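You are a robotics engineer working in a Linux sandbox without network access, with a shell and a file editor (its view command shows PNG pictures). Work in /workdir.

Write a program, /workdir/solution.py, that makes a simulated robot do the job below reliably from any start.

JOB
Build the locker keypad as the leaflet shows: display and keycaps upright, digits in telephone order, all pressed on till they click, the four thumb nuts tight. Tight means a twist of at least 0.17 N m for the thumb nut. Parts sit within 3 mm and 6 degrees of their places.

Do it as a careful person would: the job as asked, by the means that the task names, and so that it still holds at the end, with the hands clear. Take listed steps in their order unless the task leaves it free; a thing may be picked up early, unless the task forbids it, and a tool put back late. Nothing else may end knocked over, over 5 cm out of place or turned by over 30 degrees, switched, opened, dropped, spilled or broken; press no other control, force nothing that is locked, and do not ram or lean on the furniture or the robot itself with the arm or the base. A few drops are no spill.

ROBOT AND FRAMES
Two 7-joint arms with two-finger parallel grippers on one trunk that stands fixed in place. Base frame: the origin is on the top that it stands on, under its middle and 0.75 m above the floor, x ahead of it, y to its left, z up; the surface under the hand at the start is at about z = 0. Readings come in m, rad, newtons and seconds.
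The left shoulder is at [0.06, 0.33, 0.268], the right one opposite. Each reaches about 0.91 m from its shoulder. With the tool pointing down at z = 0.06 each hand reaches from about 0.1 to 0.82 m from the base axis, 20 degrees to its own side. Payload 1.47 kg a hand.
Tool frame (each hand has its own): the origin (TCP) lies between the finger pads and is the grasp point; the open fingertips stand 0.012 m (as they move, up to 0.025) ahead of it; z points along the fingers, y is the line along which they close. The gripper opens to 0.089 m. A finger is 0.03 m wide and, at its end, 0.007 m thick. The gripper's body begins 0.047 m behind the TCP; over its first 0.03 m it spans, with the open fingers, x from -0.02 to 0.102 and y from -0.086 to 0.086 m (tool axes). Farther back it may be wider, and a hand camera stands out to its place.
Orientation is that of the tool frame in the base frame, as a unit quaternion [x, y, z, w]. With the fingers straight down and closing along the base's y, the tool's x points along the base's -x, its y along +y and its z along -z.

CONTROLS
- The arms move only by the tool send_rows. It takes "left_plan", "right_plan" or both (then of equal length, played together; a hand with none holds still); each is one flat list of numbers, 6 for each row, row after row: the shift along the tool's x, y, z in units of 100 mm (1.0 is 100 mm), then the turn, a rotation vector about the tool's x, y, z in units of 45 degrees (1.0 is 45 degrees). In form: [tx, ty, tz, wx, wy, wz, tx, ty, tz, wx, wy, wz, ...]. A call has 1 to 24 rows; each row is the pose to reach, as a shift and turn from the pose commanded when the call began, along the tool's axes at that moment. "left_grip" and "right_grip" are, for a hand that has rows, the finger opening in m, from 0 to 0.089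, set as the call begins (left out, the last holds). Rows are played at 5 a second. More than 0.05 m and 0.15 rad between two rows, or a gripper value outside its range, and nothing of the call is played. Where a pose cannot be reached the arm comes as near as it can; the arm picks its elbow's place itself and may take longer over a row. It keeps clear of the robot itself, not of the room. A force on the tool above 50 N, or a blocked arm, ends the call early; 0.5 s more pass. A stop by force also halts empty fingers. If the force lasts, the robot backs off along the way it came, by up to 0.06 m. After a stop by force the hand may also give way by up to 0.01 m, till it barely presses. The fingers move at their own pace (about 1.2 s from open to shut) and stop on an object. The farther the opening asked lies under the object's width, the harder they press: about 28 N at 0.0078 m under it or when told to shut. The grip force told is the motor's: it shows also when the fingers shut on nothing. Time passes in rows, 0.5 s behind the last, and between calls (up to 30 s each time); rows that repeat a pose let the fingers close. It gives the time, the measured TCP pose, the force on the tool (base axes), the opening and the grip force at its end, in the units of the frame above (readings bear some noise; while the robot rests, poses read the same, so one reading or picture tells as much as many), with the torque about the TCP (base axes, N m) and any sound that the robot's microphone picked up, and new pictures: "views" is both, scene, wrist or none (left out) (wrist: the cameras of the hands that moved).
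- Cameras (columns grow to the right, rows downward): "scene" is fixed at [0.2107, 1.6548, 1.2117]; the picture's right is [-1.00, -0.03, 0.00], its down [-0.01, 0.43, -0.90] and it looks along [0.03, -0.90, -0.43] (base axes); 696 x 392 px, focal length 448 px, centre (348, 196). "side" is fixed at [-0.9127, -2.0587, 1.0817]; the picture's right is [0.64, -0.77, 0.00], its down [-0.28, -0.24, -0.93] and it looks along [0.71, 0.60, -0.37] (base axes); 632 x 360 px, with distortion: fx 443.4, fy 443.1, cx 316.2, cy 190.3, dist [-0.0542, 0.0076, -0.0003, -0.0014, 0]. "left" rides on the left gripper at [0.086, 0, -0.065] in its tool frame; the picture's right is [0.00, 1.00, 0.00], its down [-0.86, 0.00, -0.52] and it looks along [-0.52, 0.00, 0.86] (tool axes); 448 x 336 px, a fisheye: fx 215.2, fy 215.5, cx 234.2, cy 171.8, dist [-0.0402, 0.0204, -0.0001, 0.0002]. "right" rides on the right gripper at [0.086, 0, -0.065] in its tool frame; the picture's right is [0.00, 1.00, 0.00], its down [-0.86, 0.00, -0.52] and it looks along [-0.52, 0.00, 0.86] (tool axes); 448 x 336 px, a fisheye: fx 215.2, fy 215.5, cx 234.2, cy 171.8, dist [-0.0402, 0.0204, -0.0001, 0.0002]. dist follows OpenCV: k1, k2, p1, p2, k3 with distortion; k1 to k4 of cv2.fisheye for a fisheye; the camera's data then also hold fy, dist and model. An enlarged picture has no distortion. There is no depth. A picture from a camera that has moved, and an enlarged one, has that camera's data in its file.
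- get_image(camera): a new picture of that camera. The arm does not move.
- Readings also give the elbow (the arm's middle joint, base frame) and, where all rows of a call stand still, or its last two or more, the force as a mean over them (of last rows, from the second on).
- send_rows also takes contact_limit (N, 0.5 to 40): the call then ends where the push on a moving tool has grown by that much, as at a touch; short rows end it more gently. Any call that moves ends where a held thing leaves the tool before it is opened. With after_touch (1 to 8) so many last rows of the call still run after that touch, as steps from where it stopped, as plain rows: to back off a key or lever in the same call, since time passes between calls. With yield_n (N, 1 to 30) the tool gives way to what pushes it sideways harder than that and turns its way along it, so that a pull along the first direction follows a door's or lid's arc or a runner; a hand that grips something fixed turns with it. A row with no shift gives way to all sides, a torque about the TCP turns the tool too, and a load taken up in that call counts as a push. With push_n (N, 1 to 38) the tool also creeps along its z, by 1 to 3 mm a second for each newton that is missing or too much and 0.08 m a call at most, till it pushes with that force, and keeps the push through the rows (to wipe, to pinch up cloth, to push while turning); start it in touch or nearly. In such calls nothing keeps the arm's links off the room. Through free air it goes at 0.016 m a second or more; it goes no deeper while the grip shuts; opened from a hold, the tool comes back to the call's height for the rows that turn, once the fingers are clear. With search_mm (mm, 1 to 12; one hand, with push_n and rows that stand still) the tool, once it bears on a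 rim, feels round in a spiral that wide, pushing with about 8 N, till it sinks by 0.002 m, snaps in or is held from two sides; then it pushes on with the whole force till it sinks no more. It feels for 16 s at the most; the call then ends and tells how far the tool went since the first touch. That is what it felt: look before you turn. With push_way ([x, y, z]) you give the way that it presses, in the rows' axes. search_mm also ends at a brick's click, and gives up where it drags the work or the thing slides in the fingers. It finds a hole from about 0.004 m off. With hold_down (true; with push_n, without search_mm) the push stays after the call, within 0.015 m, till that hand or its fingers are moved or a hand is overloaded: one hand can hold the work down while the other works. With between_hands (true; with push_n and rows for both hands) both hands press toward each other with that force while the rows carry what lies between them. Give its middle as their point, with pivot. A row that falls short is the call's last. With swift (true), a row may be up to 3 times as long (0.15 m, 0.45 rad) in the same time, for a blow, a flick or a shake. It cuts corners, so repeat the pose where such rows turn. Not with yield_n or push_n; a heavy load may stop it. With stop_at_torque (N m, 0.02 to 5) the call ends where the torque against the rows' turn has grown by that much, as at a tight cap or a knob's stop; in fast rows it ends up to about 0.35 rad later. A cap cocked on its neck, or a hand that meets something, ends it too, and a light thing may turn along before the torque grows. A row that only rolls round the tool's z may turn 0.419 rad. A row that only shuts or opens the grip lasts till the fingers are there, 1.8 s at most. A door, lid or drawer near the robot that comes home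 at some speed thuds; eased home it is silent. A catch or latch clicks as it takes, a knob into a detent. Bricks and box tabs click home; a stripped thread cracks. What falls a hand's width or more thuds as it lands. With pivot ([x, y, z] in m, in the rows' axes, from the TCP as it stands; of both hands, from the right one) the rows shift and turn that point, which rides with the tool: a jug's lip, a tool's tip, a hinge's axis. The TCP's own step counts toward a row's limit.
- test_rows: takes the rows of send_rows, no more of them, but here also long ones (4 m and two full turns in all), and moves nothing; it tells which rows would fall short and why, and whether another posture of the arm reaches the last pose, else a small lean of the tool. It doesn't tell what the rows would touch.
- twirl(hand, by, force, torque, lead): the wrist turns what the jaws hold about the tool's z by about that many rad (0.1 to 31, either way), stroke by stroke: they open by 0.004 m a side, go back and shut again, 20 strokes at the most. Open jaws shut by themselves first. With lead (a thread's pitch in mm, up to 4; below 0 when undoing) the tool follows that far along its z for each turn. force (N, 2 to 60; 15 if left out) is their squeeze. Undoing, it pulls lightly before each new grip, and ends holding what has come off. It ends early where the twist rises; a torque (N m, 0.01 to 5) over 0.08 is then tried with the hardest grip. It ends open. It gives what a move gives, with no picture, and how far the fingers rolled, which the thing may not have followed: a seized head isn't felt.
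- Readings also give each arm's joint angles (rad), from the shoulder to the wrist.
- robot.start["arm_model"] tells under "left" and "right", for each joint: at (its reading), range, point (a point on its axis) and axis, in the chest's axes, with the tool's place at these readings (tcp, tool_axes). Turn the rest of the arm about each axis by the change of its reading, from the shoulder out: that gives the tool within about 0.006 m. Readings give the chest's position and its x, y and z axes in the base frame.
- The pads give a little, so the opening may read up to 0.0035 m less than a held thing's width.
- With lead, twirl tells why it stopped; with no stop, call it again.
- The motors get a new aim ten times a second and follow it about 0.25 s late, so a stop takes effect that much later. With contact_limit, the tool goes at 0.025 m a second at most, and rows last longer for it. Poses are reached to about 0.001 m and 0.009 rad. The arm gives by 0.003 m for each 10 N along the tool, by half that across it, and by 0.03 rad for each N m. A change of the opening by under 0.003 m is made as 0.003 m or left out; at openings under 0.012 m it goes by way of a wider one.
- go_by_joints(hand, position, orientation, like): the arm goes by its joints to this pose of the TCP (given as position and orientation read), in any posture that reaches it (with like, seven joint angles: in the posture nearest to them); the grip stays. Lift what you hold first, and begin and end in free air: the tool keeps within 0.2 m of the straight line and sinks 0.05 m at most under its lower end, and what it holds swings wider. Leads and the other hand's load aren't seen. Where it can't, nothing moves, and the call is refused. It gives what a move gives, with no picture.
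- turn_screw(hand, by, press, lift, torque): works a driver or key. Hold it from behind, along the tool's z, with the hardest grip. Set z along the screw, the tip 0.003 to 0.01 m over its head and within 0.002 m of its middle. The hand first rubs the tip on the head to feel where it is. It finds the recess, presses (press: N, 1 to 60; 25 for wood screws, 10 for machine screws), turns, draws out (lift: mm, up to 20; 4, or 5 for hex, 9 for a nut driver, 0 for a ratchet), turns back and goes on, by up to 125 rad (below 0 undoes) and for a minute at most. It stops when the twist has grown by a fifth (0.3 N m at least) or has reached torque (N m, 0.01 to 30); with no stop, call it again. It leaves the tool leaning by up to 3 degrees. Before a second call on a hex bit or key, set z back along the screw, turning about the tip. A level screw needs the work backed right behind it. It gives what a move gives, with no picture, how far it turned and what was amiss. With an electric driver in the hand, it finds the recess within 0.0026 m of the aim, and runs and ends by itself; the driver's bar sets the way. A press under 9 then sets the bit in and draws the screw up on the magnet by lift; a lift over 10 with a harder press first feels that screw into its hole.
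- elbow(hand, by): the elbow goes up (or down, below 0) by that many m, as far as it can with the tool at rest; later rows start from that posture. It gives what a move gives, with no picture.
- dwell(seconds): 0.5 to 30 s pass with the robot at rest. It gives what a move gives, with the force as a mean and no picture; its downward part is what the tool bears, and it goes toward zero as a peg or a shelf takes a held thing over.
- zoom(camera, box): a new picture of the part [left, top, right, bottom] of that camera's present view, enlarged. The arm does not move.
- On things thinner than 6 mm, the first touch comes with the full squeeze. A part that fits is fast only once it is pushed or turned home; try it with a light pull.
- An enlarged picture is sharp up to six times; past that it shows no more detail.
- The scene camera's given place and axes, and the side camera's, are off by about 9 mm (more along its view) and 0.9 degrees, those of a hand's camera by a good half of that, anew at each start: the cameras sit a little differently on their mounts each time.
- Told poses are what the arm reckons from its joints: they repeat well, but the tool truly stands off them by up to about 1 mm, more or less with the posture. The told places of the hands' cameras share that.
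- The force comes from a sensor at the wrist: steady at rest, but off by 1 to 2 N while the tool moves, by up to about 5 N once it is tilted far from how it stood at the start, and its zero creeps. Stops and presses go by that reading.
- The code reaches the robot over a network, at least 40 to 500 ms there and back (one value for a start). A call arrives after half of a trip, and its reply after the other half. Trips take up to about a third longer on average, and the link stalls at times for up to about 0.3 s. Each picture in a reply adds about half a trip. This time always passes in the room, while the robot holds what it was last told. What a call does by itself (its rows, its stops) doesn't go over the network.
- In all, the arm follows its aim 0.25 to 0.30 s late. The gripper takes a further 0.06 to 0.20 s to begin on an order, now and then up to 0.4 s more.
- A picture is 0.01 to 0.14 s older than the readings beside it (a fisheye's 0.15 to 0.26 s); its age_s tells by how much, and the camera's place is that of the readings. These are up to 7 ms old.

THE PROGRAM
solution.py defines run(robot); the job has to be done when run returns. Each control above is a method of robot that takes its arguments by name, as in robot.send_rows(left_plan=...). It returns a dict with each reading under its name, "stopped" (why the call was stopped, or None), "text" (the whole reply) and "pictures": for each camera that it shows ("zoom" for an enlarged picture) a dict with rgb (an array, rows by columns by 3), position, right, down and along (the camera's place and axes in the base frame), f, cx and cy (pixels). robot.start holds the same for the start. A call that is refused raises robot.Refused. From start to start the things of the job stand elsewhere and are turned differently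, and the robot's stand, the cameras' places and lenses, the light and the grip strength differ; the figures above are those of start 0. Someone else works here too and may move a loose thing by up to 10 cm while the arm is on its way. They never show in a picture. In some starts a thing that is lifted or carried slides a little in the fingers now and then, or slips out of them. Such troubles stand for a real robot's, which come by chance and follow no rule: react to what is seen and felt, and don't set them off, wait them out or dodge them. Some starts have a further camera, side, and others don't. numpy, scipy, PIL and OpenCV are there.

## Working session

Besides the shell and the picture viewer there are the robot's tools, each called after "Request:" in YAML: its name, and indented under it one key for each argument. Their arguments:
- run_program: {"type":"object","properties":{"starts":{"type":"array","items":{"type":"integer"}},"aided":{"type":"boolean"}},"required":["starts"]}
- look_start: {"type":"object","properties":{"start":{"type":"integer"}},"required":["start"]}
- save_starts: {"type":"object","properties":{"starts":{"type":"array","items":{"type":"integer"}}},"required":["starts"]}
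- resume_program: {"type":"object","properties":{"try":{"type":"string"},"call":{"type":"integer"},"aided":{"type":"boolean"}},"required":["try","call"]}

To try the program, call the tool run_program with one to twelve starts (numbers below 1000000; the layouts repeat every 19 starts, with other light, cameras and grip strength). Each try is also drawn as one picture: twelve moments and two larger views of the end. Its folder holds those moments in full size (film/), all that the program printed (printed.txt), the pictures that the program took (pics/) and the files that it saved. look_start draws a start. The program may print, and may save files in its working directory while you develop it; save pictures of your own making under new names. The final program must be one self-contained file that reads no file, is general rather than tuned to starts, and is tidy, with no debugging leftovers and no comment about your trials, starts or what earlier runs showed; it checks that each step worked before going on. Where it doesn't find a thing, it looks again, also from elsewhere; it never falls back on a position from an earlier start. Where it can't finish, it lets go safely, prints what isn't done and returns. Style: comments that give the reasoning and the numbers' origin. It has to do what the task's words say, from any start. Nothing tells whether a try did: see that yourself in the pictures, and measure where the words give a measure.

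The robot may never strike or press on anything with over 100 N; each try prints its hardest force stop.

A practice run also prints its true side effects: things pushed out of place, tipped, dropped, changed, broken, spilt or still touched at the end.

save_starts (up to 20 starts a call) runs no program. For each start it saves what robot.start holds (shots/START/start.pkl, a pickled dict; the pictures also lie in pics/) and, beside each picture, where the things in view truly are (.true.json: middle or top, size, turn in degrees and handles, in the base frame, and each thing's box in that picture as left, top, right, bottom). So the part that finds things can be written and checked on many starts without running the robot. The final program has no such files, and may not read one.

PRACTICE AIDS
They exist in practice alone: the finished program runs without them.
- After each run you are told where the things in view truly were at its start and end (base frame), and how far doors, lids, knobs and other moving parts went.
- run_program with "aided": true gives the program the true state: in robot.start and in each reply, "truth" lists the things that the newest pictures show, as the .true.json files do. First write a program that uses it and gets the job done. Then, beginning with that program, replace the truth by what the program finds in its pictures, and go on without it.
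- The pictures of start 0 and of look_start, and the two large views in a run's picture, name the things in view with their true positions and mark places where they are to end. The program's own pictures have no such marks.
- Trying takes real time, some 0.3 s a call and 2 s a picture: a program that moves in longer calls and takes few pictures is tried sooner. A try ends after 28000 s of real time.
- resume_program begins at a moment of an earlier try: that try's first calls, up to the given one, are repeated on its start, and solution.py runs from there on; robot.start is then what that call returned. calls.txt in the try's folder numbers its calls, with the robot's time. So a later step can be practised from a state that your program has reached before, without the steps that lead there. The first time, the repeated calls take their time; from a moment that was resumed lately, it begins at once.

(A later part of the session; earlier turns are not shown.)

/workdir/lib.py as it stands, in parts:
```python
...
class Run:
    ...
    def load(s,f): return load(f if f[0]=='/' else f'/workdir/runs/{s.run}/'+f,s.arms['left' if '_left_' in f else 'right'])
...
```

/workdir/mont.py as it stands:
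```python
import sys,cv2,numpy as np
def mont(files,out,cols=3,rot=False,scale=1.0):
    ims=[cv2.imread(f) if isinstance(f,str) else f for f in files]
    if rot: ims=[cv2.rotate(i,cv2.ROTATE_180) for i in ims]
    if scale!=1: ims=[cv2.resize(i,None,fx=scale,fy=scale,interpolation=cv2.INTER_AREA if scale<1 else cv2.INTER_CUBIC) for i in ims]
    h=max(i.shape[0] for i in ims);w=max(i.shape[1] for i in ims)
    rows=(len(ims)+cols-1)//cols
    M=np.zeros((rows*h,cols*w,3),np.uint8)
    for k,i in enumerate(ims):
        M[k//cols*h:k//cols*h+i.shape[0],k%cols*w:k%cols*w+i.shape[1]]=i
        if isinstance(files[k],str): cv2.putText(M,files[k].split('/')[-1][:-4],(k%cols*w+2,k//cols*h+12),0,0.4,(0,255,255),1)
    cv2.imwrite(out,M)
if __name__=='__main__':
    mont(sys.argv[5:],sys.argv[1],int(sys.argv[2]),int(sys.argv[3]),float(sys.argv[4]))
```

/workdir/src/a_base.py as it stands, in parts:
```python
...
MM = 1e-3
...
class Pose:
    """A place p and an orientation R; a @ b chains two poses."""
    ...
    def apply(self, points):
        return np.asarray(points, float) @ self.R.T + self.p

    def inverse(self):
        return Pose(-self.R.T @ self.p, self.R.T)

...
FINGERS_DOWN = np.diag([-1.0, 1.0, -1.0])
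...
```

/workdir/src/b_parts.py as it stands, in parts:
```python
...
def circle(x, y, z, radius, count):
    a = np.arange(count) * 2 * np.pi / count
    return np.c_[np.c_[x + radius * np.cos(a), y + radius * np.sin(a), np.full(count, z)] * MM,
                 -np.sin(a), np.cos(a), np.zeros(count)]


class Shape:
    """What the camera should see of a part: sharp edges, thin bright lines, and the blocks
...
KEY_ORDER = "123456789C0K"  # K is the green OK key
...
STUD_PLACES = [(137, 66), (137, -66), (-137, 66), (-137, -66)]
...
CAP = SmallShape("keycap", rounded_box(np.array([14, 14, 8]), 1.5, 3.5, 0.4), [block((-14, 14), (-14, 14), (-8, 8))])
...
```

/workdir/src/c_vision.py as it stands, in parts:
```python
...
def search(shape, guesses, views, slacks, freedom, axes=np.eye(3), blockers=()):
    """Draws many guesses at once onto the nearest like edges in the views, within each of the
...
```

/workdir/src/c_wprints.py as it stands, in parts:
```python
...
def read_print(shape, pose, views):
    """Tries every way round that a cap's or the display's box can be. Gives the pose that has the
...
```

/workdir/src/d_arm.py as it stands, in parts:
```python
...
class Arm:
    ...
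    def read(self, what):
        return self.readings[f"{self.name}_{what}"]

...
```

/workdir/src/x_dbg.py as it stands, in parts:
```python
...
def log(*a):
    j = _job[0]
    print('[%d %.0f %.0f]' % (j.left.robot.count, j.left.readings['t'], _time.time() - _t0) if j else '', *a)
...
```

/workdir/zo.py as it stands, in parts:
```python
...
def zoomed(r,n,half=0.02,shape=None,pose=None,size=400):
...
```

```bash
cd /workdir; cat zo.py lib.py; for s in 60 64 67 75 70 62; do ls runs/037_start$s | grep -E '^v.*(keypad|hold)' | tr '\n' ' '; echo; done
```

```text
"""zo.py run half_mm n n n ... : zoomed pictures without and with overlay"""
from lib import *
def zoomed(r,n,half=0.02,shape=None,pose=None,size=400):
    f=glob.glob(r+'v%03d_*.pkl'%n)[0]
    v=load(f); nm,p,R=pickle.load(open(r+'p%03d.pkl'%n,'rb'))
    pose=pose or Pose(p,R); c=v.project(pose.p); d=np.linalg.norm(v.camera.p-pose.p); h=v.f*half/d
    s=size/(2*h); out=[]
    for items in ([],[(shape or SH[nm],pose)]):
        im=overlay(v,items,'',s)
        x,y=((c+.5)*s).astype(int); q=size//2
        im=cv2.copyMakeBorder(im,600,600,600,600,cv2.BORDER_CONSTANT)[y+600-q:y+600+q,x+600-q:x+600+q].copy()
        cv2.putText(im,f.split('/')[-1][:-4],(3,14),0,0.45,(0,255,255),1)
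        out.append(im)
    return out
if __name__=='__main__':
    r='/workdir/runs/'+sys.argv[1]+'/'
    ns=[int(a) for a in sys.argv[3:]]
    ims=[zoomed(r,n,float(sys.argv[2])/1000,size=min(400,1600//len(ns))//2*2) for n in ns]
    mont([i[0] for i in ims]+[i[1] for i in ims],'m.png',len(ns))
import glob,json,sys,time,os,pickle
exec(''.join(open(f).read() for f in sorted(glob.glob('/workdir/src/[a-w]_*.py')))+open('/workdir/src/x_dbg.py').read())
from mont import mont
RUNS=[d.split('/')[-1] for d in sorted(glob.glob('/workdir/runs/028_*'))]
def meta(run): return json.load(open(f'/workdir/runs/{run}/meta.json'))
class Run:
    def __init__(s,run):
        s.run=run; s.arms={n:FakeArm() for n in('left','right')}
        f=f'/workdir/runs/{run}/cal.pkl'
        s.cal=pickle.load(open(f,'rb')) if os.path.exists(f) else None
        for n,a in s.arms.items(): a.mount=Pose(*s.cal[n]) if s.cal else Pose()
    def load(s,f): return load(f if f[0]=='/' else f'/workdir/runs/{s.run}/'+f,s.arms['left' if '_left_' in f else 'right'])
    def views(s,pat): return [s.load(f) for f in sorted(glob.glob(f'/workdir/runs/{s.run}/v*_{pat}.pkl'))]

def pic(path, arm, opening=0.04):
    """a View from a run's pics folder"""
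    d = json.load(open(path[:-4] + '.json')); d['rgb'] = cv2.imread(path)[:, :, ::-1]
    told = Pose(d['position'], Rotation.from_matrix(np.c_[d['right'], d['down'], d['along']]).as_matrix())
    arm.pose, arm.opening = told @ CAMERA.inverse(), opening
    v = View(d, arm); v.name = path.split('/')[-1]; v.tool = arm.pose
    return v
def fake(mount=None):
    a = FakeArm(); a.mount = mount or Pose(); return a
def zooms(run): return sorted(glob.glob(f'/workdir/runs/{run}/pics/*_zoom.png'))
SH=_SH()
v012_right_hold.pkl v013_right_hold.pkl v014_right_keypad.pkl v015_right_keypad.pkl v016_right_keypad.pkl v030_left_hold.pkl v031_left_hold.pkl v032_left_keypad.pkl v033_left_keypad.pkl v037_left_hold.pkl v038_left_hold.pkl v039_left_keypad.pkl v040_left_keypad.pkl v041_left_keypad.pkl v047_left_hold.pkl v070_left_hold.pkl v074_left_hold.pkl v075_left_hold.pkl v076_left_keypad.pkl v077_left_keypad.pkl v081_left_hold.pkl v085_left_hold.pkl v086_left_hold.pkl v087_left_keypad.pkl v088_left_keypad.pkl v092_right_hold.pkl v093_right_hold.pkl v094_right_keypad.pkl v095_right_keypad.pkl v099_right_hold.pkl v100_right_hold.pkl v101_right_keypad.pkl v102_right_keypad.pkl v106_right_hold.pkl v107_right_hold.pkl v108_right_keypad.pkl v109_right_keypad.pkl v114_right_hold.pkl v126_right_hold.pkl v127_right_hold.pkl v128_right_keypad.pkl v129_right_keypad.pkl v133_right_hold.pkl v134_right_hold.pkl v135_right_keypad.pkl v136_right_keypad.pkl v137_right_hold.pkl v138_right_hold.pkl v139_right_keypad.pkl v140_right_keypad.pkl v141_right_hold.pkl v142_right_hold.pkl v143_right_keypad.pkl v144_right_keypad.pkl v145_right_hold.pkl v159_right_hold.pkl v165_right_hold.pkl v169_right_hold.pkl v170_right_hold.pkl v171_right_keypad.pkl v172_right_keypad.pkl v173_right_hold.pkl v174_right_hold.pkl v175_right_keypad.pkl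 v176_right_keypad.pkl v177_right_hold.pkl v178_right_hold.pkl v179_right_keypad.pkl v180_right_keypad.pkl v181_right_hold.pkl v193_right_hold.pkl v194_right_hold.pkl v195_right_keypad.pkl v196_right_keypad.pkl 
v012_right_hold.pkl v013_right_hold.pkl v014_right_keypad.pkl v015_right_keypad.pkl v016_right_keypad.pkl v022_left_hold.pkl v042_left_hold.pkl v043_left_hold.pkl v044_left_keypad.pkl v045_left_keypad.pkl v049_left_hold.pkl v050_left_hold.pkl v051_left_keypad.pkl v052_left_keypad.pkl v056_left_hold.pkl v057_left_hold.pkl v058_left_keypad.pkl v059_left_keypad.pkl v060_left_keypad.pkl v066_left_hold.pkl v078_left_hold.pkl v079_left_hold.pkl v080_left_keypad.pkl v081_left_keypad.pkl v085_left_hold.pkl v089_left_hold.pkl v093_left_hold.pkl v094_left_hold.pkl v095_left_keypad.pkl v096_left_keypad.pkl v100_right_hold.pkl v101_right_hold.pkl v102_right_keypad.pkl v103_right_keypad.pkl v107_right_hold.pkl v108_right_hold.pkl v109_right_keypad.pkl v110_right_keypad.pkl v114_right_hold.pkl v115_right_hold.pkl v116_right_keypad.pkl v117_right_keypad.pkl v121_right_hold.pkl v133_right_hold.pkl v134_right_hold.pkl v135_right_keypad.pkl v136_right_keypad.pkl v140_right_hold.pkl v141_right_hold.pkl v142_right_keypad.pkl v143_right_keypad.pkl 
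v023_right_hold.pkl v024_right_hold.pkl v025_right_keypad.pkl v026_right_keypad.pkl v027_right_keypad.pkl v033_left_hold.pkl v053_left_hold.pkl v054_left_hold.pkl v055_left_keypad.pkl v056_left_keypad.pkl v060_left_hold.pkl v061_left_hold.pkl v062_left_keypad.pkl v063_left_keypad.pkl v064_left_keypad.pkl v081_left_hold.pkl v093_left_hold.pkl v094_left_hold.pkl v095_left_keypad.pkl v096_left_keypad.pkl v100_left_hold.pkl v101_left_hold.pkl v102_left_keypad.pkl v103_left_keypad.pkl v107_right_hold.pkl v108_right_hold.pkl v109_right_keypad.pkl v110_right_keypad.pkl v114_right_hold.pkl v115_right_hold.pkl v116_right_keypad.pkl v117_right_keypad.pkl v121_right_hold.pkl v122_right_hold.pkl v123_right_keypad.pkl v124_right_keypad.pkl v128_right_hold.pkl v141_right_hold.pkl v142_right_hold.pkl v143_right_keypad.pkl v144_right_keypad.pkl v148_right_hold.pkl v149_right_hold.pkl v150_right_keypad.pkl v151_right_keypad.pkl 
v012_right_hold.pkl v013_right_hold.pkl v014_right_keypad.pkl v015_right_keypad.pkl v016_right_keypad.pkl v022_left_hold.pkl v034_left_hold.pkl v035_left_hold.pkl v036_left_keypad.pkl v037_left_keypad.pkl v041_left_hold.pkl v042_left_hold.pkl v043_left_keypad.pkl v044_left_keypad.pkl v045_left_keypad.pkl v051_left_hold.pkl v063_left_hold.pkl v064_left_hold.pkl v065_left_keypad.pkl v066_left_keypad.pkl v070_left_hold.pkl v074_left_hold.pkl v075_left_hold.pkl v076_left_keypad.pkl v077_left_keypad.pkl v081_right_hold.pkl v082_right_hold.pkl v083_right_keypad.pkl v084_right_keypad.pkl v085_right_hold.pkl v086_right_hold.pkl v087_right_keypad.pkl v088_right_keypad.pkl v092_right_hold.pkl v093_right_hold.pkl v094_right_keypad.pkl v095_right_keypad.pkl v099_right_hold.pkl v100_right_hold.pkl v101_right_keypad.pkl v102_right_keypad.pkl v106_right_hold.pkl v118_right_hold.pkl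 v119_right_hold.pkl v120_right_keypad.pkl v121_right_keypad.pkl v122_right_hold.pkl v123_right_hold.pkl v124_right_keypad.pkl v125_right_keypad.pkl v126_right_hold.pkl v127_right_hold.pkl v128_right_keypad.pkl v129_right_keypad.pkl v130_right_hold.pkl v142_left_hold.pkl v143_left_hold.pkl v144_left_keypad.pkl v145_left_keypad.pkl v146_left_hold.pkl v147_left_hold.pkl v148_left_keypad.pkl v149_left_keypad.pkl v153_right_hold.pkl v154_right_hold.pkl v155_right_keypad.pkl v156_right_keypad.pkl 
v012_right_hold.pkl v024_right_hold.pkl v025_right_hold.pkl v026_right_keypad.pkl v027_right_keypad.pkl v028_right_keypad.pkl v034_left_hold.pkl v035_left_hold.pkl v036_left_keypad.pkl v037_left_keypad.pkl v041_left_hold.pkl v042_left_hold.pkl v043_left_keypad.pkl v044_left_keypad.pkl v045_left_keypad.pkl v051_left_hold.pkl v063_left_hold.pkl v064_left_hold.pkl v065_left_keypad.pkl v066_left_keypad.pkl v070_left_hold.pkl v071_left_hold.pkl v072_left_keypad.pkl v073_left_keypad.pkl v078_right_hold.pkl v079_right_hold.pkl v080_right_keypad.pkl v081_right_keypad.pkl v085_right_hold.pkl v086_right_hold.pkl v087_right_keypad.pkl v088_right_keypad.pkl v092_right_hold.pkl v093_right_hold.pkl v094_right_keypad.pkl v095_right_keypad.pkl v099_right_hold.pkl v111_right_hold.pkl v112_right_hold.pkl v113_right_keypad.pkl v114_right_keypad.pkl v118_right_hold.pkl v119_right_hold.pkl v120_right_keypad.pkl v121_right_keypad.pkl 
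v012_right_hold.pkl v024_left_hold.pkl v025_left_hold.pkl v026_left_keypad.pkl v027_left_keypad.pkl v028_left_keypad.pkl v034_left_hold.pkl v035_left_hold.pkl v036_left_keypad.pkl v037_left_keypad.pkl v041_left_hold.pkl v042_left_hold.pkl v043_left_keypad.pkl v044_left_keypad.pkl v045_left_keypad.pkl v051_left_hold.pkl v063_left_hold.pkl v067_left_hold.pkl v071_left_hold.pkl v072_left_hold.pkl v073_left_keypad.pkl v074_left_keypad.pkl v078_left_hold.pkl v082_left_hold.pkl v083_left_hold.pkl v084_left_keypad.pkl v085_left_keypad.pkl v089_right_hold.pkl v090_right_hold.pkl v091_right_keypad.pkl v092_right_keypad.pkl v096_right_hold.pkl v097_right_hold.pkl v098_right_keypad.pkl v099_right_keypad.pkl v103_right_hold.pkl v104_right_hold.pkl v105_right_keypad.pkl v106_right_keypad.pkl v110_right_hold.pkl v122_right_hold.pkl v123_right_hold.pkl v124_right_keypad.pkl v125_right_keypad.pkl v137_right_hold.pkl v138_right_hold.pkl v139_right_keypad.pkl v140_right_keypad.pkl v152_right_hold.pkl v153_right_hold.pkl v154_right_keypad.pkl v155_right_keypad.pkl v156_right_hold.pkl v157_right_hold.pkl v158_right_keypad.pkl v159_right_keypad.pkl v160_right_hold.pkl v161_right_hold.pkl v162_right_keypad.pkl v163_right_keypad.pkl v164_right_hold.pkl 
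```

```bash
cd /workdir; cat > t38.py <<'E'
from lib import *
from zo import zoomed
def stud(r,n):
    f=glob.glob(r+'v%03d_*.pkl'%n)[0]
    v=load(f); nm,p,R=pickle.load(open(r+'p%03d.pkl'%n,'rb')); H=Pose(p,R)
    k=min(STUD_PLACES,key=lambda s:np.linalg.norm(H.apply(np.r_[s,38]*MM)-v.tool.p))
    P=H@Pose(np.r_[k,33]*MM)
    S=Shape('stud',[circle(0,0,8,2.5,10),circle(0,0,-4.5,3.3,10)],[])
    return zoomed(r,n,0.012,S,P,260)
ims=[stud('runs/037_start%d/'%s,n) for s,n in ((60,77),(60,88),(64,81),(64,96),(67,96),(67,103),(75,66),(75,77),(70,66),(70,73),(62,74),(62,85))]
mont([i[0] for i in ims[:6]]+[i[1] for i in ims[:6]]+[i[0] for i in ims[6:]]+[i[1] for i in ims[6:]],'m.png',6)
E
python3 t38.py
```

```text
(no output)
```

View /workdir/m.png

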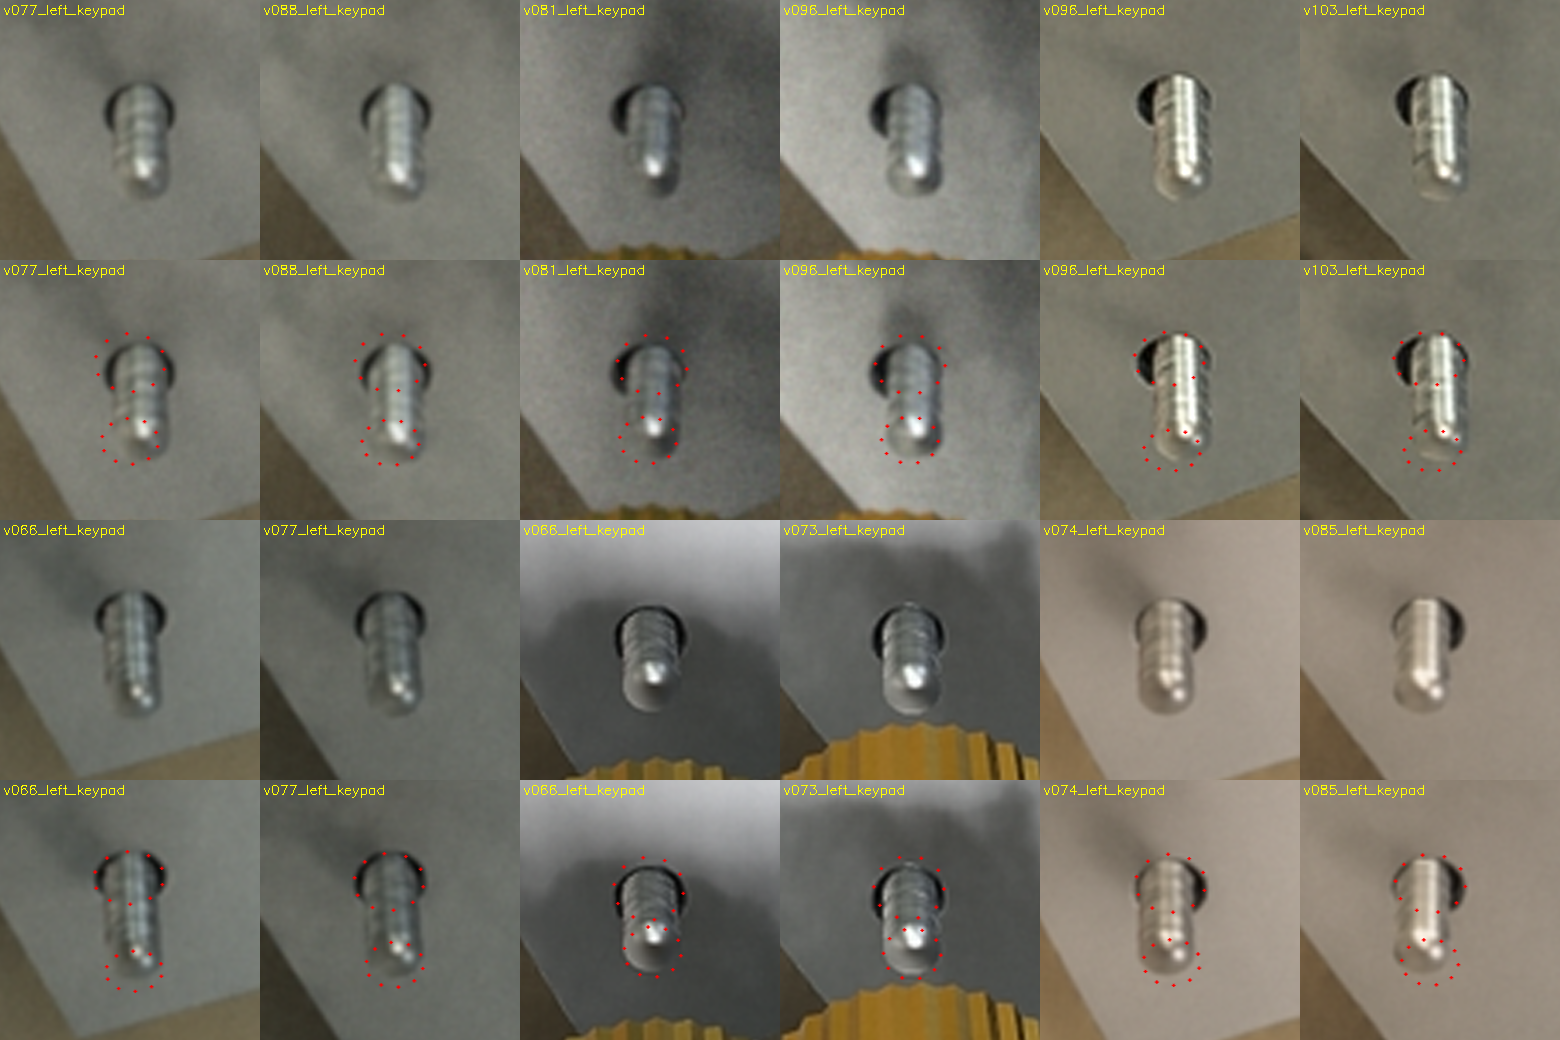

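```bash
cd /workdir; for s in 62 57; do echo "=== $s"; grep -v '^roll' runs/037_start$s/log.txt | sed 's/np.float64//g' | awk '/=====/{f=($5=="keycap")} f' | grep -E '=====|rel |TROUBLE|DROP|AGAIN|in hand|set down|board|grips' | cut -c1-140 | awk '{k=$0; sub(/^\[[^]]*\]/,"",k); if(k!=p) print; p=k}'; done
```

```text
=== 62
[412 755 1554] ===== keycap right (368.05 -253.93 16.00 | yaw -27.42 lean 0.00 0.00)
[420 764 1570] grips [(0.2), (0.3), (0.8), (1.2), (1.2), (1.3), (1.3), (1.3)]
[428 776 1587]    in hand 9 0.96
[433 780 1600]    board (-0.21 0.16 -0.03 | yaw -0.09 lean 0.00 -0.00) 1.0
[435 785 1607]    rel (0.08 0.29 10.85 | yaw -0.09 lean -0.11 0.10) [-0.1, -0.5, -0.2] 0
[436 788 1614]    rel (0.59 0.08 0.75 | yaw -0.09 lean -0.11 0.10) [-0.2, -0.7, 0.5] 0
[437 790 1622]    rel (0.20 -0.45 -0.55 | yaw 0.07 lean 0.05 -0.38) [-1.8, -2.5, 19.9] 1
[439 794 1628] ===== keycap right (397.25 -333.85 16.00 | yaw -53.37 lean 0.00 0.00)
[445 800 1638] grips [(0.2), (0.3), (0.7), (0.8), (1.2), (1.2), (1.4), (1.4)]
[453 810 1654]    in hand 1 0.84
[459 817 1671]    board (-0.52 -0.42 -0.00 | yaw 0.02 lean 0.00 -0.00) 1.0
[461 821 1677]    rel (-0.20 -0.07 10.79 | yaw -0.26 lean -0.01 -0.05) [-0.1, -0.5, -0.1] 0
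[462 824 1683]    rel (0.61 0.03 3.99 | yaw -0.26 lean -0.01 -0.05) [0.1, -1.1, 0.6] 0
[463 826 1689]    rel (-0.22 -0.27 -1.42 | yaw -0.26 lean 0.47 -0.21) [0.5, 0.1, 0.6] 1
[464 828 1696]    rel (-0.18 -0.33 -1.42 | yaw -0.34 lean 0.80 -0.53) [1.4, 0.8, 18.0] 1
[466 832 1703] ===== keycap right (310.75 -383.90 16.00 | yaw 96.63 lean 0.00 0.00)
[472 839 1715] grips [(2.3), (3.3), (3.4), (3.5), (3.5), (3.7), (4.7), (5.1)]
[480 852 1734]    in hand 2 0.82
[485 858 1749]    board (-0.11 0.01 -0.01 | yaw 0.03 lean 0.00 0.00) 0.97
[487 862 1755]    rel (0.29 0.30 11.00 | yaw 0.31 lean -0.10 -0.04) [-0.4, -0.2, -0.3] 0
[488 865 1762]    rel (0.88 0.23 0.53 | yaw 0.32 lean -0.03 -0.44) [0.1, -1.0, 2.1] 0
[489 868 1770]    rel (0.99 0.05 -0.91 | yaw 0.30 lean 0.52 -1.19) [0.0, -1.0, 19.4] 1
[491 871 1776] ===== keycap right (472.98 -276.23 16.00 | yaw -0.31 lean 0.00 0.00)
[497 878 1787] grips [(0.4), (0.6), (1.0), (1.2), (1.4), (1.4), (1.7), (1.7)]
[505 889 1804]    in hand 0 0.97
[507 894 1811] DROP c (354.56 115.83 101.75 | yaw -0.25 lean 0.32 0.17)
[509 896 1814] TROUBLE dropped on purpose 
[532 918 1858] ===== keycap right (245.97 -211.75 16.00 | yaw 36.27 lean 0.00 0.00)
[540 937 1879] grips [(1.8), (1.9), (2.1), (2.4), (2.5), (2.6), (2.6), (3.2)]
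[548 947 1895]    in hand 4 0.92
[553 952 1909]    board (-0.08 -0.31 -0.00 | yaw 0.04 lean -0.00 -0.00) 1.0
[555 956 1918] TROUBLE the right arm fell short of its aim 
[559 963 1931] set down (373.81 -90.80 44.97 | yaw 0.00 lean -0.00 -175.00) lean 5 part (372.24 -90.13 21.37 | yaw -0.09 lean 0.06 -5.69) dr
[581 985 1993] ===== keycap right (372.90 -92.51 16.00 | yaw -88.42 lean 0.00 0.00)
[589 1008 2020] grips [(0.2), (0.4), (0.7), (1.1), (1.4), (1.4), (2.7), (2.7)]
[597 1019 2035]    in hand 4 0.95
[602 1023 2048]    board (0.04 -0.04 -0.00 | yaw 0.01 lean 0.00 -0.00) 1.0
[604 1027 2057] TROUBLE the right arm fell short of its aim 
[608 1034 2073] set down (372.45 -90.10 43.95 | yaw 0.00 lean -0.00 0.00) lean 0 part (372.24 -90.13 20.05 | yaw 0.00 lean -0.02 0.17) drop 
[630 1056 2127] ===== keycap right (491.33 -325.90 16.00 | yaw 6.68 lean 0.00 0.00)
[638 1080 2154] grips [(0.1), (0.6), (1.0), (1.1), (1.1), (1.6), (1.6), (2.0)]
[646 1089 2169]    in hand 5 0.96
[651 1095 2183]    board (0.19 -0.01 -0.03 | yaw 0.01 lean -0.00 -0.00) 1.0
[656 1101 2199]    rel (0.84 0.87 13.65 | yaw 0.20 lean 0.13 -0.30) [-3.2, -2.5, 14.8] 0
[657 1103 2203]    rel (0.89 0.97 13.56 | yaw 0.20 lean 0.13 -0.18) [-0.3, -0.7, 0.3] 0
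[658 1120 2268]    rel (1.90 4.48 13.76 | yaw -0.49 lean 0.36 -0.18) [-1.8, 1.0, 6.4] 0
[659 1120 2270]    rel (2.00 4.84 13.78 | yaw -0.46 lean 0.80 -0.53) [-1.8, 1.0, 6.4] 0
[659 1120 2270] AGAIN
[665 1124 2282]    board (0.15 0.10 -0.03 | yaw -0.01 lean -0.00 -0.00) 1.0
[670 1130 2297]    rel (0.75 1.04 12.84 | yaw 0.14 lean 0.19 -0.03) [-0.4, -3.7, 12.9] 0
[671 1132 2301]    rel (0.75 1.49 12.95 | yaw 0.14 lean 0.31 -0.03) [-0.6, -1.2, 1.2] 0
[672 1149 2362]    rel (3.61 3.23 12.76 | yaw -0.20 lean 1.11 -0.14) [-2.0, 0.3, 6.3] 0
[673 1149 2363]    rel (3.67 3.19 13.37 | yaw -0.12 lean 1.22 -0.21) [-2.0, 0.3, 6.3] 0
[673 1149 2363] AGAIN
[679 1153 2375]    board (0.14 1.06 -0.03 | yaw 0.00 lean -0.00 -0.00) 1.0
[684 1160 2391]    rel (0.44 1.18 12.99 | yaw -0.13 lean 0.55 0.00) [-0.6, -4.4, 12.3] 0
[685 1161 2395]    rel (0.59 1.38 13.09 | yaw -0.13 lean 0.09 0.12) [-0.3, -0.9, 1.1] 0
[686 1173 2439]    rel (5.84 -4.38 6.05 | yaw 0.78 lean 0.76 1.16) [-0.3, -0.2, 0.5] 0
[687 1173 2440]    rel (6.14 -4.26 6.64 | yaw 0.83 lean 0.76 0.98) [-0.3, -0.2, 0.5] 0
[687 1173 2440] AGAIN
[688 1176 2445] TROUBLE the keycap would not go home 
[692 1181 2455] set down (434.43 -170.70 43.78 | yaw 0.00 lean -0.00 0.00) lean 0 part (432.39 -170.02 20.12 | yaw -0.14 lean 0.25 0.23) dro
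=== 57
[448 839 1651] ===== keycap right (373.53 -412.77 16.00 | yaw 105.35 lean 0.00 0.00)
[457 849 1668] grips [(0.1), (0.4), (0.9), (1.2), (1.2), (1.4), (1.4), (1.5)]
[465 861 1686]    in hand 1 0.92
[472 872 1710]    board (-0.86 0.25 0.00 | yaw 0.04 lean 0.00 -0.00) 0.55
[476 879 1719]    rel (-0.14 -0.20 11.19 | yaw 0.06 lean 0.20 0.08) [0.0, -0.6, -0.2] 0
[477 880 1723]    rel (-0.48 -0.59 6.59 | yaw 0.22 lean 0.36 0.09) [-0.3, -0.9, 1.0] 0
[478 885 1738]    rel (2.76 -0.41 -0.21 | yaw 0.06 lean 0.35 0.25) [0.4, 0.4, 0.7] 1
[479 888 1745]    rel (2.76 -0.41 -0.31 | yaw 0.06 lean 0.35 0.25) [-1.4, -0.4, 18.5] 1
[481 892 1752] ===== keycap right (397.47 -323.44 16.00 | yaw 92.72 lean 0.00 0.00)
[487 897 1762] grips [(0.2), (0.7), (1.2), (1.2), (1.2), (1.7), (1.7), (2.2)]
[495 908 1779]    in hand 9 0.96
[501 916 1800]    board (0.05 0.12 0.00 | yaw -0.02 lean -0.00 0.00) 0.6
[503 921 1806]    rel (0.19 0.07 10.80 | yaw 0.27 lean -0.13 0.13) [-0.1, -0.4, -0.2] 0
[504 923 1811]    rel (-0.20 -0.70 7.10 | yaw 0.27 lean -0.13 0.13) [0.1, -0.4, 1.0] 0
[505 928 1827]    rel (4.01 -0.43 0.30 | yaw 0.27 lean 0.03 0.14) [1.1, 0.4, 0.3] 1
[506 930 1834]    rel (4.00 -0.42 0.21 | yaw 0.27 lean -0.23 0.37) [-1.0, -1.3, 20.1] 1
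[508 935 1842] ===== keycap right (311.44 -442.96 18.78 | yaw -5.21 lean 1.49 2.58)
[514 942 1855] grips [(0.3), (0.3), (1.0), (1.3), (1.3), (1.9), (2.0), (4.2)]
[522 953 1870]    in hand 6 0.96
[527 959 1886]    board (0.14 -0.20 -0.00 | yaw 0.02 lean -0.00 -0.00) 0.58
[532 967 1897]    rel (0.05 0.50 10.93 | yaw 0.26 lean -0.01 0.06) [-0.1, -0.4, -0.2] 0
[533 969 1902]    rel (-0.80 0.12 6.43 | yaw 0.26 lean 0.11 0.06) [-0.4, -0.7, 0.7] 0
[534 974 1916]    rel (2.98 -0.25 -0.67 | yaw 0.37 lean -0.10 -0.18) [0.1, -0.1, 0.6] 1
[535 976 1923]    rel (3.02 -0.19 -0.77 | yaw 0.37 lean -0.23 -0.07) [-1.1, -2.5, 20.1] 1
[537 980 1930] ===== keycap right (447.98 -454.62 16.00 | yaw 171.81 lean 0.00 0.00)
[543 986 1940] grips [(0.2), (0.3), (0.8), (1.2), (1.2), (1.4), (1.4), (1.8)]
[551 997 1956]    in hand 0 0.96
[553 1002 1966] DROP c (437.78 53.44 100.18 | yaw 171.82 lean -0.00 0.11)
[555 1005 1969] TROUBLE dropped on purpose 
[578 1029 2033] ===== keycap right (263.38 -313.49 16.00 | yaw 24.11 lean 0.00 0.00)
[589 1061 2069] grips [(1.2), (2.4), (2.8), (3.6), (5.4), (6.0), (6.4), (7.8)]
[597 1072 2087]    in hand C 0.97
[603 1081 2108]    board (0.06 -0.00 -0.01 | yaw -0.02 lean -0.00 -0.00) 0.67
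[608 1088 2125]    rel (-0.91 -0.70 12.66 | yaw -0.19 lean -0.15 0.30) [-0.4, -4.5, 11.3] 0
[609 1090 2129]    rel (-0.65 -0.77 12.75 | yaw -0.18 lean -0.15 0.18) [-0.6, -0.8, 0.7] 0
[610 1094 2145]    rel (-0.79 -1.28 6.55 | yaw 0.43 lean -0.43 0.15) [0.3, -0.5, 0.2] 0
[611 1094 2147]    rel (-0.50 -1.44 6.70 | yaw 0.34 lean -0.50 0.08) [0.3, -0.5, 0.2] 0
[611 1094 2147] AGAIN
[617 1099 2160]    board (-0.10 -0.01 -0.01 | yaw 0.04 lean 0.00 -0.00) 0.59
[621 1106 2171]    rel (0.17 0.22 11.02 | yaw -0.13 lean 0.26 0.34) [-0.3, -0.6, -0.2] 0
[622 1109 2178]    rel (0.67 0.25 3.02 | yaw -0.12 lean 0.15 0.33) [-0.2, -0.7, 0.7] 0
[623 1113 2195]    rel (1.07 -0.17 0.16 | yaw -0.33 lean -0.13 0.67) [0.1, 0.1, 0.7] 1
[624 1116 2205]    rel (0.90 -0.19 -0.20 | yaw -0.25 lean -0.83 0.96) [-3.5, -4.5, 22.1] 1
[626 1120 2219] ===== keycap right (229.39 -489.90 16.00 | yaw -49.40 lean 0.00 0.00)
[632 1128 2232] grips [(1.8), (2.5), (2.8), (2.9), (2.9), (3.9), (5.2), (6.3)]
[640 1139 2249]    in hand 2 0.79
[646 1147 2268]    board (0.10 -0.05 -0.01 | yaw -0.00 lean -0.00 -0.00) 0.61
[649 1153 2276]    rel (0.51 0.10 11.33 | yaw 0.06 lean 0.14 0.02) [0.0, -0.5, -0.2] 0
[650 1156 2281]    rel (0.85 -0.08 3.63 | yaw 0.05 lean 0.30 0.03) [-1.0, -1.1, 1.3] 0
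[651 1158 2290]    rel (0.71 0.37 -0.43 | yaw 0.24 lean -0.13 0.90) [-1.1, -1.7, 1.9] 1
[652 1161 2298]    rel (1.12 0.27 -1.03 | yaw 0.25 lean -0.29 0.89) [-4.5, -5.9, 22.9] 1
```

```bash
cd /workdir; cat > t39.py <<'E'
from lib import *
import re
rows=collections.defaultdict(list)
for r in sorted(glob.glob('runs/03[47]_start*')):
    for f in sorted(glob.glob(r+'/v*_hold.pkl')):
        n=int(f.split('/')[-1][1:4])
        nm,p,R=pickle.load(open(r+'/p%03d.pkl'%n,'rb'))
        if nm!='keycap': continue
        v=load(f); P=Pose(p,R); h=v.tool.inverse()@P
        if h.R[2,2]>-0.95: continue
        up,label,c=read_print(CAP,P,[v])
        yaw=np.degrees(Pose(R=FINGERS_DOWN@h.R).yaw)
        rows[label].append((round(yaw/90)*90%360,(yaw+45)%90-45,c,r[5:],n))
for k in KEY_ORDER:
    a=np.array([x[:3] for x in rows[k]])
    print(k,len(a),'yaw mean %.2f sd %.2f max %.2f'%(a[:,1].mean(),a[:,1].std(),abs(a[:,1]).max()),'corr',np.percentile(a[:,2],[0,10,50]))
for x in rows['2']: print(x[0],'%.1f %.2f'%x[1:3],*x[3:])
E
python3 t39.py
```

```text
1 24 yaw mean 0.05 sd 0.27 max 0.86 corr [0.82 0.89 0.93]
2 33 yaw mean 0.22 sd 1.41 max 4.25 corr [0.73 0.82 0.96]
3 19 yaw mean -0.00 sd 0.22 max 0.54 corr [0.68 0.88 0.94]
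4 20 yaw mean 0.00 sd 0.15 max 0.37 corr [0.83 0.91 0.95]
5 21 yaw mean -0.01 sd 0.12 max 0.29 corr [0.77 0.87 0.94]
6 22 yaw mean -0.01 sd 0.14 max 0.35 corr [0.8  0.85 0.95]
7 13 yaw mean 0.05 sd 0.26 max 0.60 corr [0.6  0.8  0.91]
8 15 yaw mean 0.13 sd 0.94 max 3.61 corr [0.86 0.89 0.95]
9 21 yaw mean 0.11 sd 0.53 max 2.00 corr [0.68 0.89 0.95]
C 18 yaw mean 0.14 sd 0.14 max 0.38 corr [0.7  0.74 0.89]
0 31 yaw mean 0.07 sd 0.15 max 0.43 corr [0.82 0.86 0.95]
K 19 yaw mean -0.01 sd 0.28 max 0.80 corr [0.8  0.87 0.94]
270 -0.1 0.96 034_start1 161
270 0.0 0.95 034_start1 162
180 0.0 0.91 034_start2 226
180 0.0 0.96 034_start2 227
90 0.0 0.82 034_start34 135
90 -0.0 0.95 034_start34 136
0 -0.4 0.97 034_start42 176
0 -0.5 0.97 034_start42 177
270 -4.0 0.85 034_start50 397
270 0.0 0.95 034_start50 401
270 0.2 0.93 034_start50 402
270 2.3 0.79 037_start57 153
270 3.8 0.86 037_start57 154
270 0.0 0.73 037_start60 133
270 -0.2 0.96 037_start60 134
270 -0.2 0.96 037_start60 137
270 -0.2 0.96 037_start60 138
270 -0.1 0.96 037_start60 141
270 -0.2 0.96 037_start60 142
270 -0.3 0.96 037_start60 145
180 -0.1 0.98 037_start60 169
180 -0.1 0.97 037_start60 170
180 -0.1 0.98 037_start60 173
180 -0.1 0.98 037_start60 174
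180 -0.0 0.98 037_start60 177
180 -0.1 0.98 037_start60 178
180 -0.1 0.98 037_start60 181
90 4.3 0.82 037_start62 103
90 3.5 0.89 037_start62 104
0 0.3 0.95 037_start67 121
0 0.1 0.88 037_start67 122
0 -0.4 0.96 037_start75 92
0 -0.2 0.77 037_start75 93
```

```bash
cd /workdir; python3 zo.py 037_start62 26 103 104; cp m.png m1.png; python3 zo.py 037_start57 26 153 154; cp m.png m2.png; python3 mont.py m.png 2 0 1 m1.png m2.png;  grep -v '^roll' runs/037_start62/log.txt | sed 's/np.float64//g' | awk '$1>="[466" && $1<="[489"' | cut -c1-160; grep -v '^roll' runs/037_start57/log.txt | sed 's/np.float64//g' | awk '$1>="[626" && $1<="[650"' | cut -c1-160
```

```text
[466 832 1703] CHECKPOINT 466 8 rss 226 cpu 153
[466 832 1703] ===== keycap right (310.75 -383.90 16.00 | yaw 96.63 lean 0.00 0.00)
[472 839 1713] examine keycap (311.05 -382.78 13.35 | yaw -83.14 lean 31.28 3.72) 0.75 2
[472 839 1713]    read 2 0.9 (311.05 -382.78 13.35 | yaw -83.14 lean 31.28 3.72)
[472 839 1713]    again 2 0.9 1.0 (311.02 -382.78 13.26 | yaw -83.26 lean 31.45 3.42)
[472 839 1715] grips [(2.3), (3.3), (3.4), (3.5), (3.5), (3.7), (4.7), (5.1)]
[474 845 1721] grip (311.73 -389.84 36.29 | yaw 4.65 lean -162.07 -16.23) lean 17 hold (0.0 0.0 24.1 | p 0.0 r 0.0) 0.0439 strain 0
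[475 845 1722] last look (310.86 -382.66 13.20 | yaw -83.29 lean 31.27 3.30) 1.0
[478 850 1729] gripped 0.0299 [-0.4   0.14  0.1 ]
[480 852 1734]    hold? (-2.9 1.0 28.6 | p -7.5 r 0.8) 0.47
[480 852 1734] hold (-0.4 0.0 24.2 | p 0.0 r 0.0) -> (-1.3 -0.0 25.7 | p -2.0 r 8.1) 0.84
[480 852 1734]    in hand 2 0.82
[483 858 1746] hold (-1.3 -0.0 25.7 | p -2.0 r 8.1) -> (-0.4 -0.0 24.5 | p -0.0 r 11.5) 0.96
[485 858 1749] keypad (361.59 81.24 11.88 | yaw -0.03 lean 0.00 -0.01) 0.89
[485 858 1749]    board (-0.11 0.01 -0.01 | yaw 0.03 lean 0.00 0.00) 0.97
[487 862 1755]    rel (0.29 0.30 11.00 | yaw 0.31 lean -0.10 -0.04) [-0.4, -0.2, -0.3] 0
[488 865 1762]    rel (0.88 0.23 0.53 | yaw 0.32 lean -0.03 -0.44) [0.1, -1.0, 2.1] 0
[488 865 1762]    rel (0.88 0.23 0.53 | yaw 0.32 lean -0.03 -0.44) [0.1, -1.0, 2.1] 0
[488 865 1762]    rel (0.88 0.23 0.53 | yaw 0.32 lean -0.03 -0.44) [0.1, -1.0, 2.1] 0
[489 868 1770]    rel (0.99 0.05 -0.91 | yaw 0.30 lean 0.52 -1.19) [0.0, -1.0, 19.4] 1
[65 91 178] find big housing (339.58 -8.96 11.49 | yaw 172.49 lean 0.00 0.00) 0.8
[65 91 182] find big keypad (339.58 -8.96 11.49 | yaw 172.49 lean 0.00 0.00) 0.8
[65 91 213] find big circuit board (360.23 -210.28 11.94 | yaw -0.08 lean 0.00 -0.00) 0.71
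[65 91 215] find big circuit board (322.24 197.62 16.45 | yaw -179.93 lean -0.00 0.00) 0.2
[65 91 217] find big circuit board (447.86 -210.06 13.76 | yaw -0.25 lean 0.00 0.00) 0.43
[65 91 244] find big front plate (370.36 214.77 22.33 | yaw 0.00 lean -0.00 0.00) 0.76
[65 91 303] survey (201.14 -17.47 11.99 | yaw 0.04 lean 0.01 0.00) [('c', [361.0, -210.0]), ('f', [370.0, 215.0]), ('d', [542.0, 369.0]), ('k', [229.0, -490.0])
[65 91 303] ===== circuit board right (360.55 -210.26 13.55 | yaw -0.03 lean -0.06 0.04)
[626 1120 2219] CHECKPOINT 626 10 rss 224 cpu 197
[626 1120 2219] ===== keycap right (229.39 -489.90 16.00 | yaw -49.40 lean 0.00 0.00)
[632 1128 2231] examine keycap (228.94 -489.86 11.99 | yaw -49.99 lean 18.40 17.49) 0.78 2
[632 1128 2232]    read 2 0.91 (228.94 -489.86 11.99 | yaw 130.01 lean 18.40 17.49)
[632 1128 2232]    again 2 0.91 1.0 (229.04 -489.90 12.05 | yaw 129.68 lean 20.85 17.05)
[632 1128 2232] grips [(1.8), (2.5), (2.8), (2.9), (2.9), (3.9), (5.2), (6.3)]
[634 1132 2236] grip (232.76 -494.52 35.41 | yaw 38.04 lean -129.03 -104.03) lean 14 hold (0.0 0.0 24.1 | p 0.0 r 0.0) 0.0444 strain 0
[635 1132 2238] last look (228.90 -490.01 12.25 | yaw 129.69 lean 20.82 17.20) 1.0
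[638 1137 2244] gripped 0.0297 [ 0.33 -0.24 -0.55]
[640 1139 2249] hold (0.3 0.0 23.5 | p 0.0 r 0.0) -> (-0.6 0.7 24.0 | p -4.1 r 2.9) 0.67
[640 1139 2249]    in hand 2 0.79
[644 1147 2264] hold (-0.6 0.7 24.0 | p -4.1 r 2.9) -> (-0.1 0.6 23.0 | p -0.6 r 6.5) 0.97
[646 1147 2268] keypad (340.40 -8.22 11.58 | yaw 171.65 lean 0.00 0.01) 0.85
[646 1147 2268]    board (0.10 -0.05 -0.01 | yaw -0.00 lean -0.00 -0.00) 0.61
[649 1153 2276]    rel (0.51 0.10 11.33 | yaw 0.06 lean 0.14 0.02) [0.0, -0.5, -0.2] 0
[650 1156 2281]    rel (0.85 -0.08 3.63 | yaw 0.05 lean 0.30 0.03) [-1.0, -1.1, 1.3] 0
```

View /workdir/m.png

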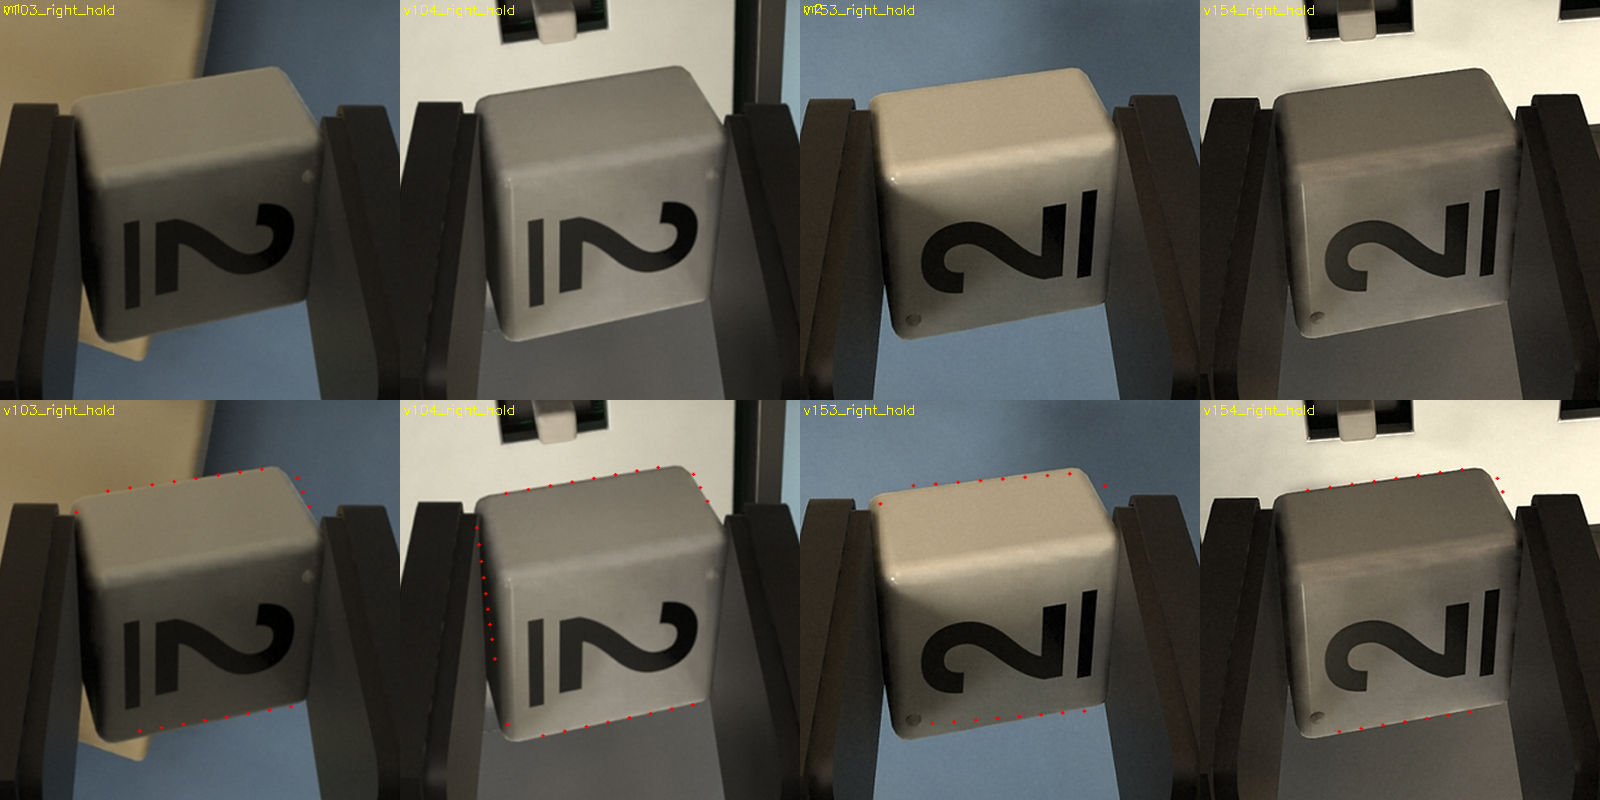

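```bash
cd /workdir; cat > t40.py <<'E'
import re,glob,collections
import numpy as np
D=collections.defaultdict(list)
for f in sorted(glob.glob('runs/03[3-7]_start*/log.txt')):
    sh=None;g=None
    L=open(f).read().split('\n')
    for i,l in enumerate(L):
        m=re.search(r'===== (.*?) (left|right)',l)
        if m: sh=m[1]
        m=re.search(r'\] gripped ([\d.]+)',l)
        if m:
            rs=[];res=''
            for k in L[i+1:i+14]:
                if '=====' in k or 'examine' in k or 'gripped' in k: break
                q=re.search(r'-> \(.*r (-?[\d.]+)\) ([\d.]+)',k)
                if q: rs.append((float(q[1]),float(q[2])))
                if 'set down' in k: res+='S'
                if 'AGAIN' in k: res+='A'
                if 'TROUBLE' in k: res+='T'
            D[sh].append((float(m[1])*1000,rs,res,f[5:-8]))
for sh,a in D.items():
    w=np.array([x[0] for x in a]); print(sh,len(a),np.percentile(w,[1,5,25,50,75,90,95,99]).round(1))
    if sh in('keycap','display','thumb nut'):
        for x in sorted(a,key=lambda x:-x[0])[:{'keycap':34,'display':8,'thumb nut':10}[sh]]: print('   %.1f'%x[0],*x[1:])
E
python3 t40.py
```

```text
circuit board 29 [15.8 15.8 16.  16.  16.  16.  16.1 16.1]
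display 33 [39.9 39.9 40.  40.  40.1 40.4 40.7 40.9]
   41.0 [(-3.2, 0.99)] T 037_start74
   40.7 [(-3.1, 1.0), (-4.1, 1.0), (-4.1, 1.0)] A 034_start50
   40.7 [(-3.6, 0.99), (-4.4, 0.99)]  037_start75
   40.5 [(-2.1, 0.98)] S 037_start63
   40.2 [(0.1, 0.99), (0.1, 1.0)]  034_start8
   40.1 [(1.4, 1.0), (1.8, 1.0)]  034_start52
   40.1 [(-0.1, 1.0), (-0.1, 1.0)]  037_start62
   40.1 [(-0.1, 1.0), (0.1, 1.0)]  037_start65
front plate 27 [2.7 2.7 2.8 2.9 2.9 3.  3.1 3.2]
thumb nut 421 [23.5 23.8 24.1 24.4 24.8 24.9 25.  25. ]
   25.2 [] T 034_start54
   25.2 [(0.7, 0.83), (1.4, 0.9)]  037_start66
   25.0 [(-0.1, 0.74)] S 034_start2
   25.0 [(-0.0, 0.71)] S 034_start2
   25.0 [(0.3, 0.68)] S 034_start2
   25.0 [(0.4, 0.77)] S 034_start2
   25.0 [(0.1, 0.7)] S 034_start2
   25.0 [(0.3, 0.7)] S 034_start2
   25.0 [(0.0, 0.68), (0.0, 0.74)]  034_start2
   25.0 [(-0.2, 0.77), (-0.1, 0.73)]  034_start2
keycap 131 [27.9 27.9 28.  28.1 28.1 28.2 28.6 29.8]
   30.0 [(-10.8, 0.94)] S 034_start50
   29.9 [(8.1, 0.84), (11.5, 0.96)]  037_start62
   29.7 [(2.9, 0.67), (6.5, 0.97)]  037_start57
   29.5 [(4.7, 0.83), (7.0, 0.9)]  037_start75
   29.2 [(9.1, 0.89), (11.9, 0.97)]  034_start1
   29.2 [(8.4, 0.91)] S 034_start42
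   28.8 [(4.0, 0.97), (5.4, 1.0)]  034_start50
   28.3 [(0.0, 0.99)] T 037_start64
   28.2 [(0.5, 0.98), (0.4, 0.96)]  034_start2
   28.2 [(0.1, 1.0), (0.1, 1.0)]  034_start2
   28.2 [(-0.0, 1.0), (0.3, 0.99)]  034_start2
   28.2 [(-0.7, 0.92), (-0.9, 0.94)]  034_start2
   28.2 [(0.1, 0.97), (0.2, 1.0)]  034_start2
   28.2 [(-0.1, 0.99), (0.0, 0.99)]  034_start2
   28.2 [(-0.2, 0.97), (-0.4, 0.91)]  034_start2
   28.2 [(-0.2, 0.95), (-0.1, 0.97)]  034_start2
   28.2 [(0.4, 1.0), (0.6, 0.94)]  034_start2
   28.2 [(0.3, 0.98), (-0.1, 0.97)]  034_start2
   28.2 [(-0.1, 0.89)] S 034_start2
   28.2 [(0.1, 1.0), (0.1, 1.0)]  034_start2
   28.2 [(0.2, 0.91), (0.2, 0.98)]  034_start2
   28.1 [(-0.2, 0.88), (-0.3, 1.0)]  034_start1
   28.1 [(0.6, 0.97), (0.5, 0.96)]  034_start1
   28.1 [(0.4, 0.9), (0.5, 0.94)]  034_start1
   28.1 [(-0.3, 1.0), (-0.2, 0.87)]  034_start1
   28.1 [(0.1, 0.94), (0.1, 0.92)]  034_start1
   28.1 [(-0.1, 1.0), (-0.3, 0.98)]  034_start1
   28.1 [(0.2, 0.9), (0.2, 0.99)]  034_start1
   28.1 [(-0.3, 0.94), (-0.5, 0.97)]  034_start1
   28.1 [(0.3, 1.0)] S 034_start1
   28.1 [(-0.2, 0.9), (-0.4, 1.0)]  034_start1
   28.1 [(0.1, 0.92), (-0.1, 0.91)]  034_start1
   28.1 [(-0.0, 0.92), (-0.0, 1.0)]  034_start1
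   28.1 [(-0.0, 0.98), (0.1, 1.0)]  034_start34
```

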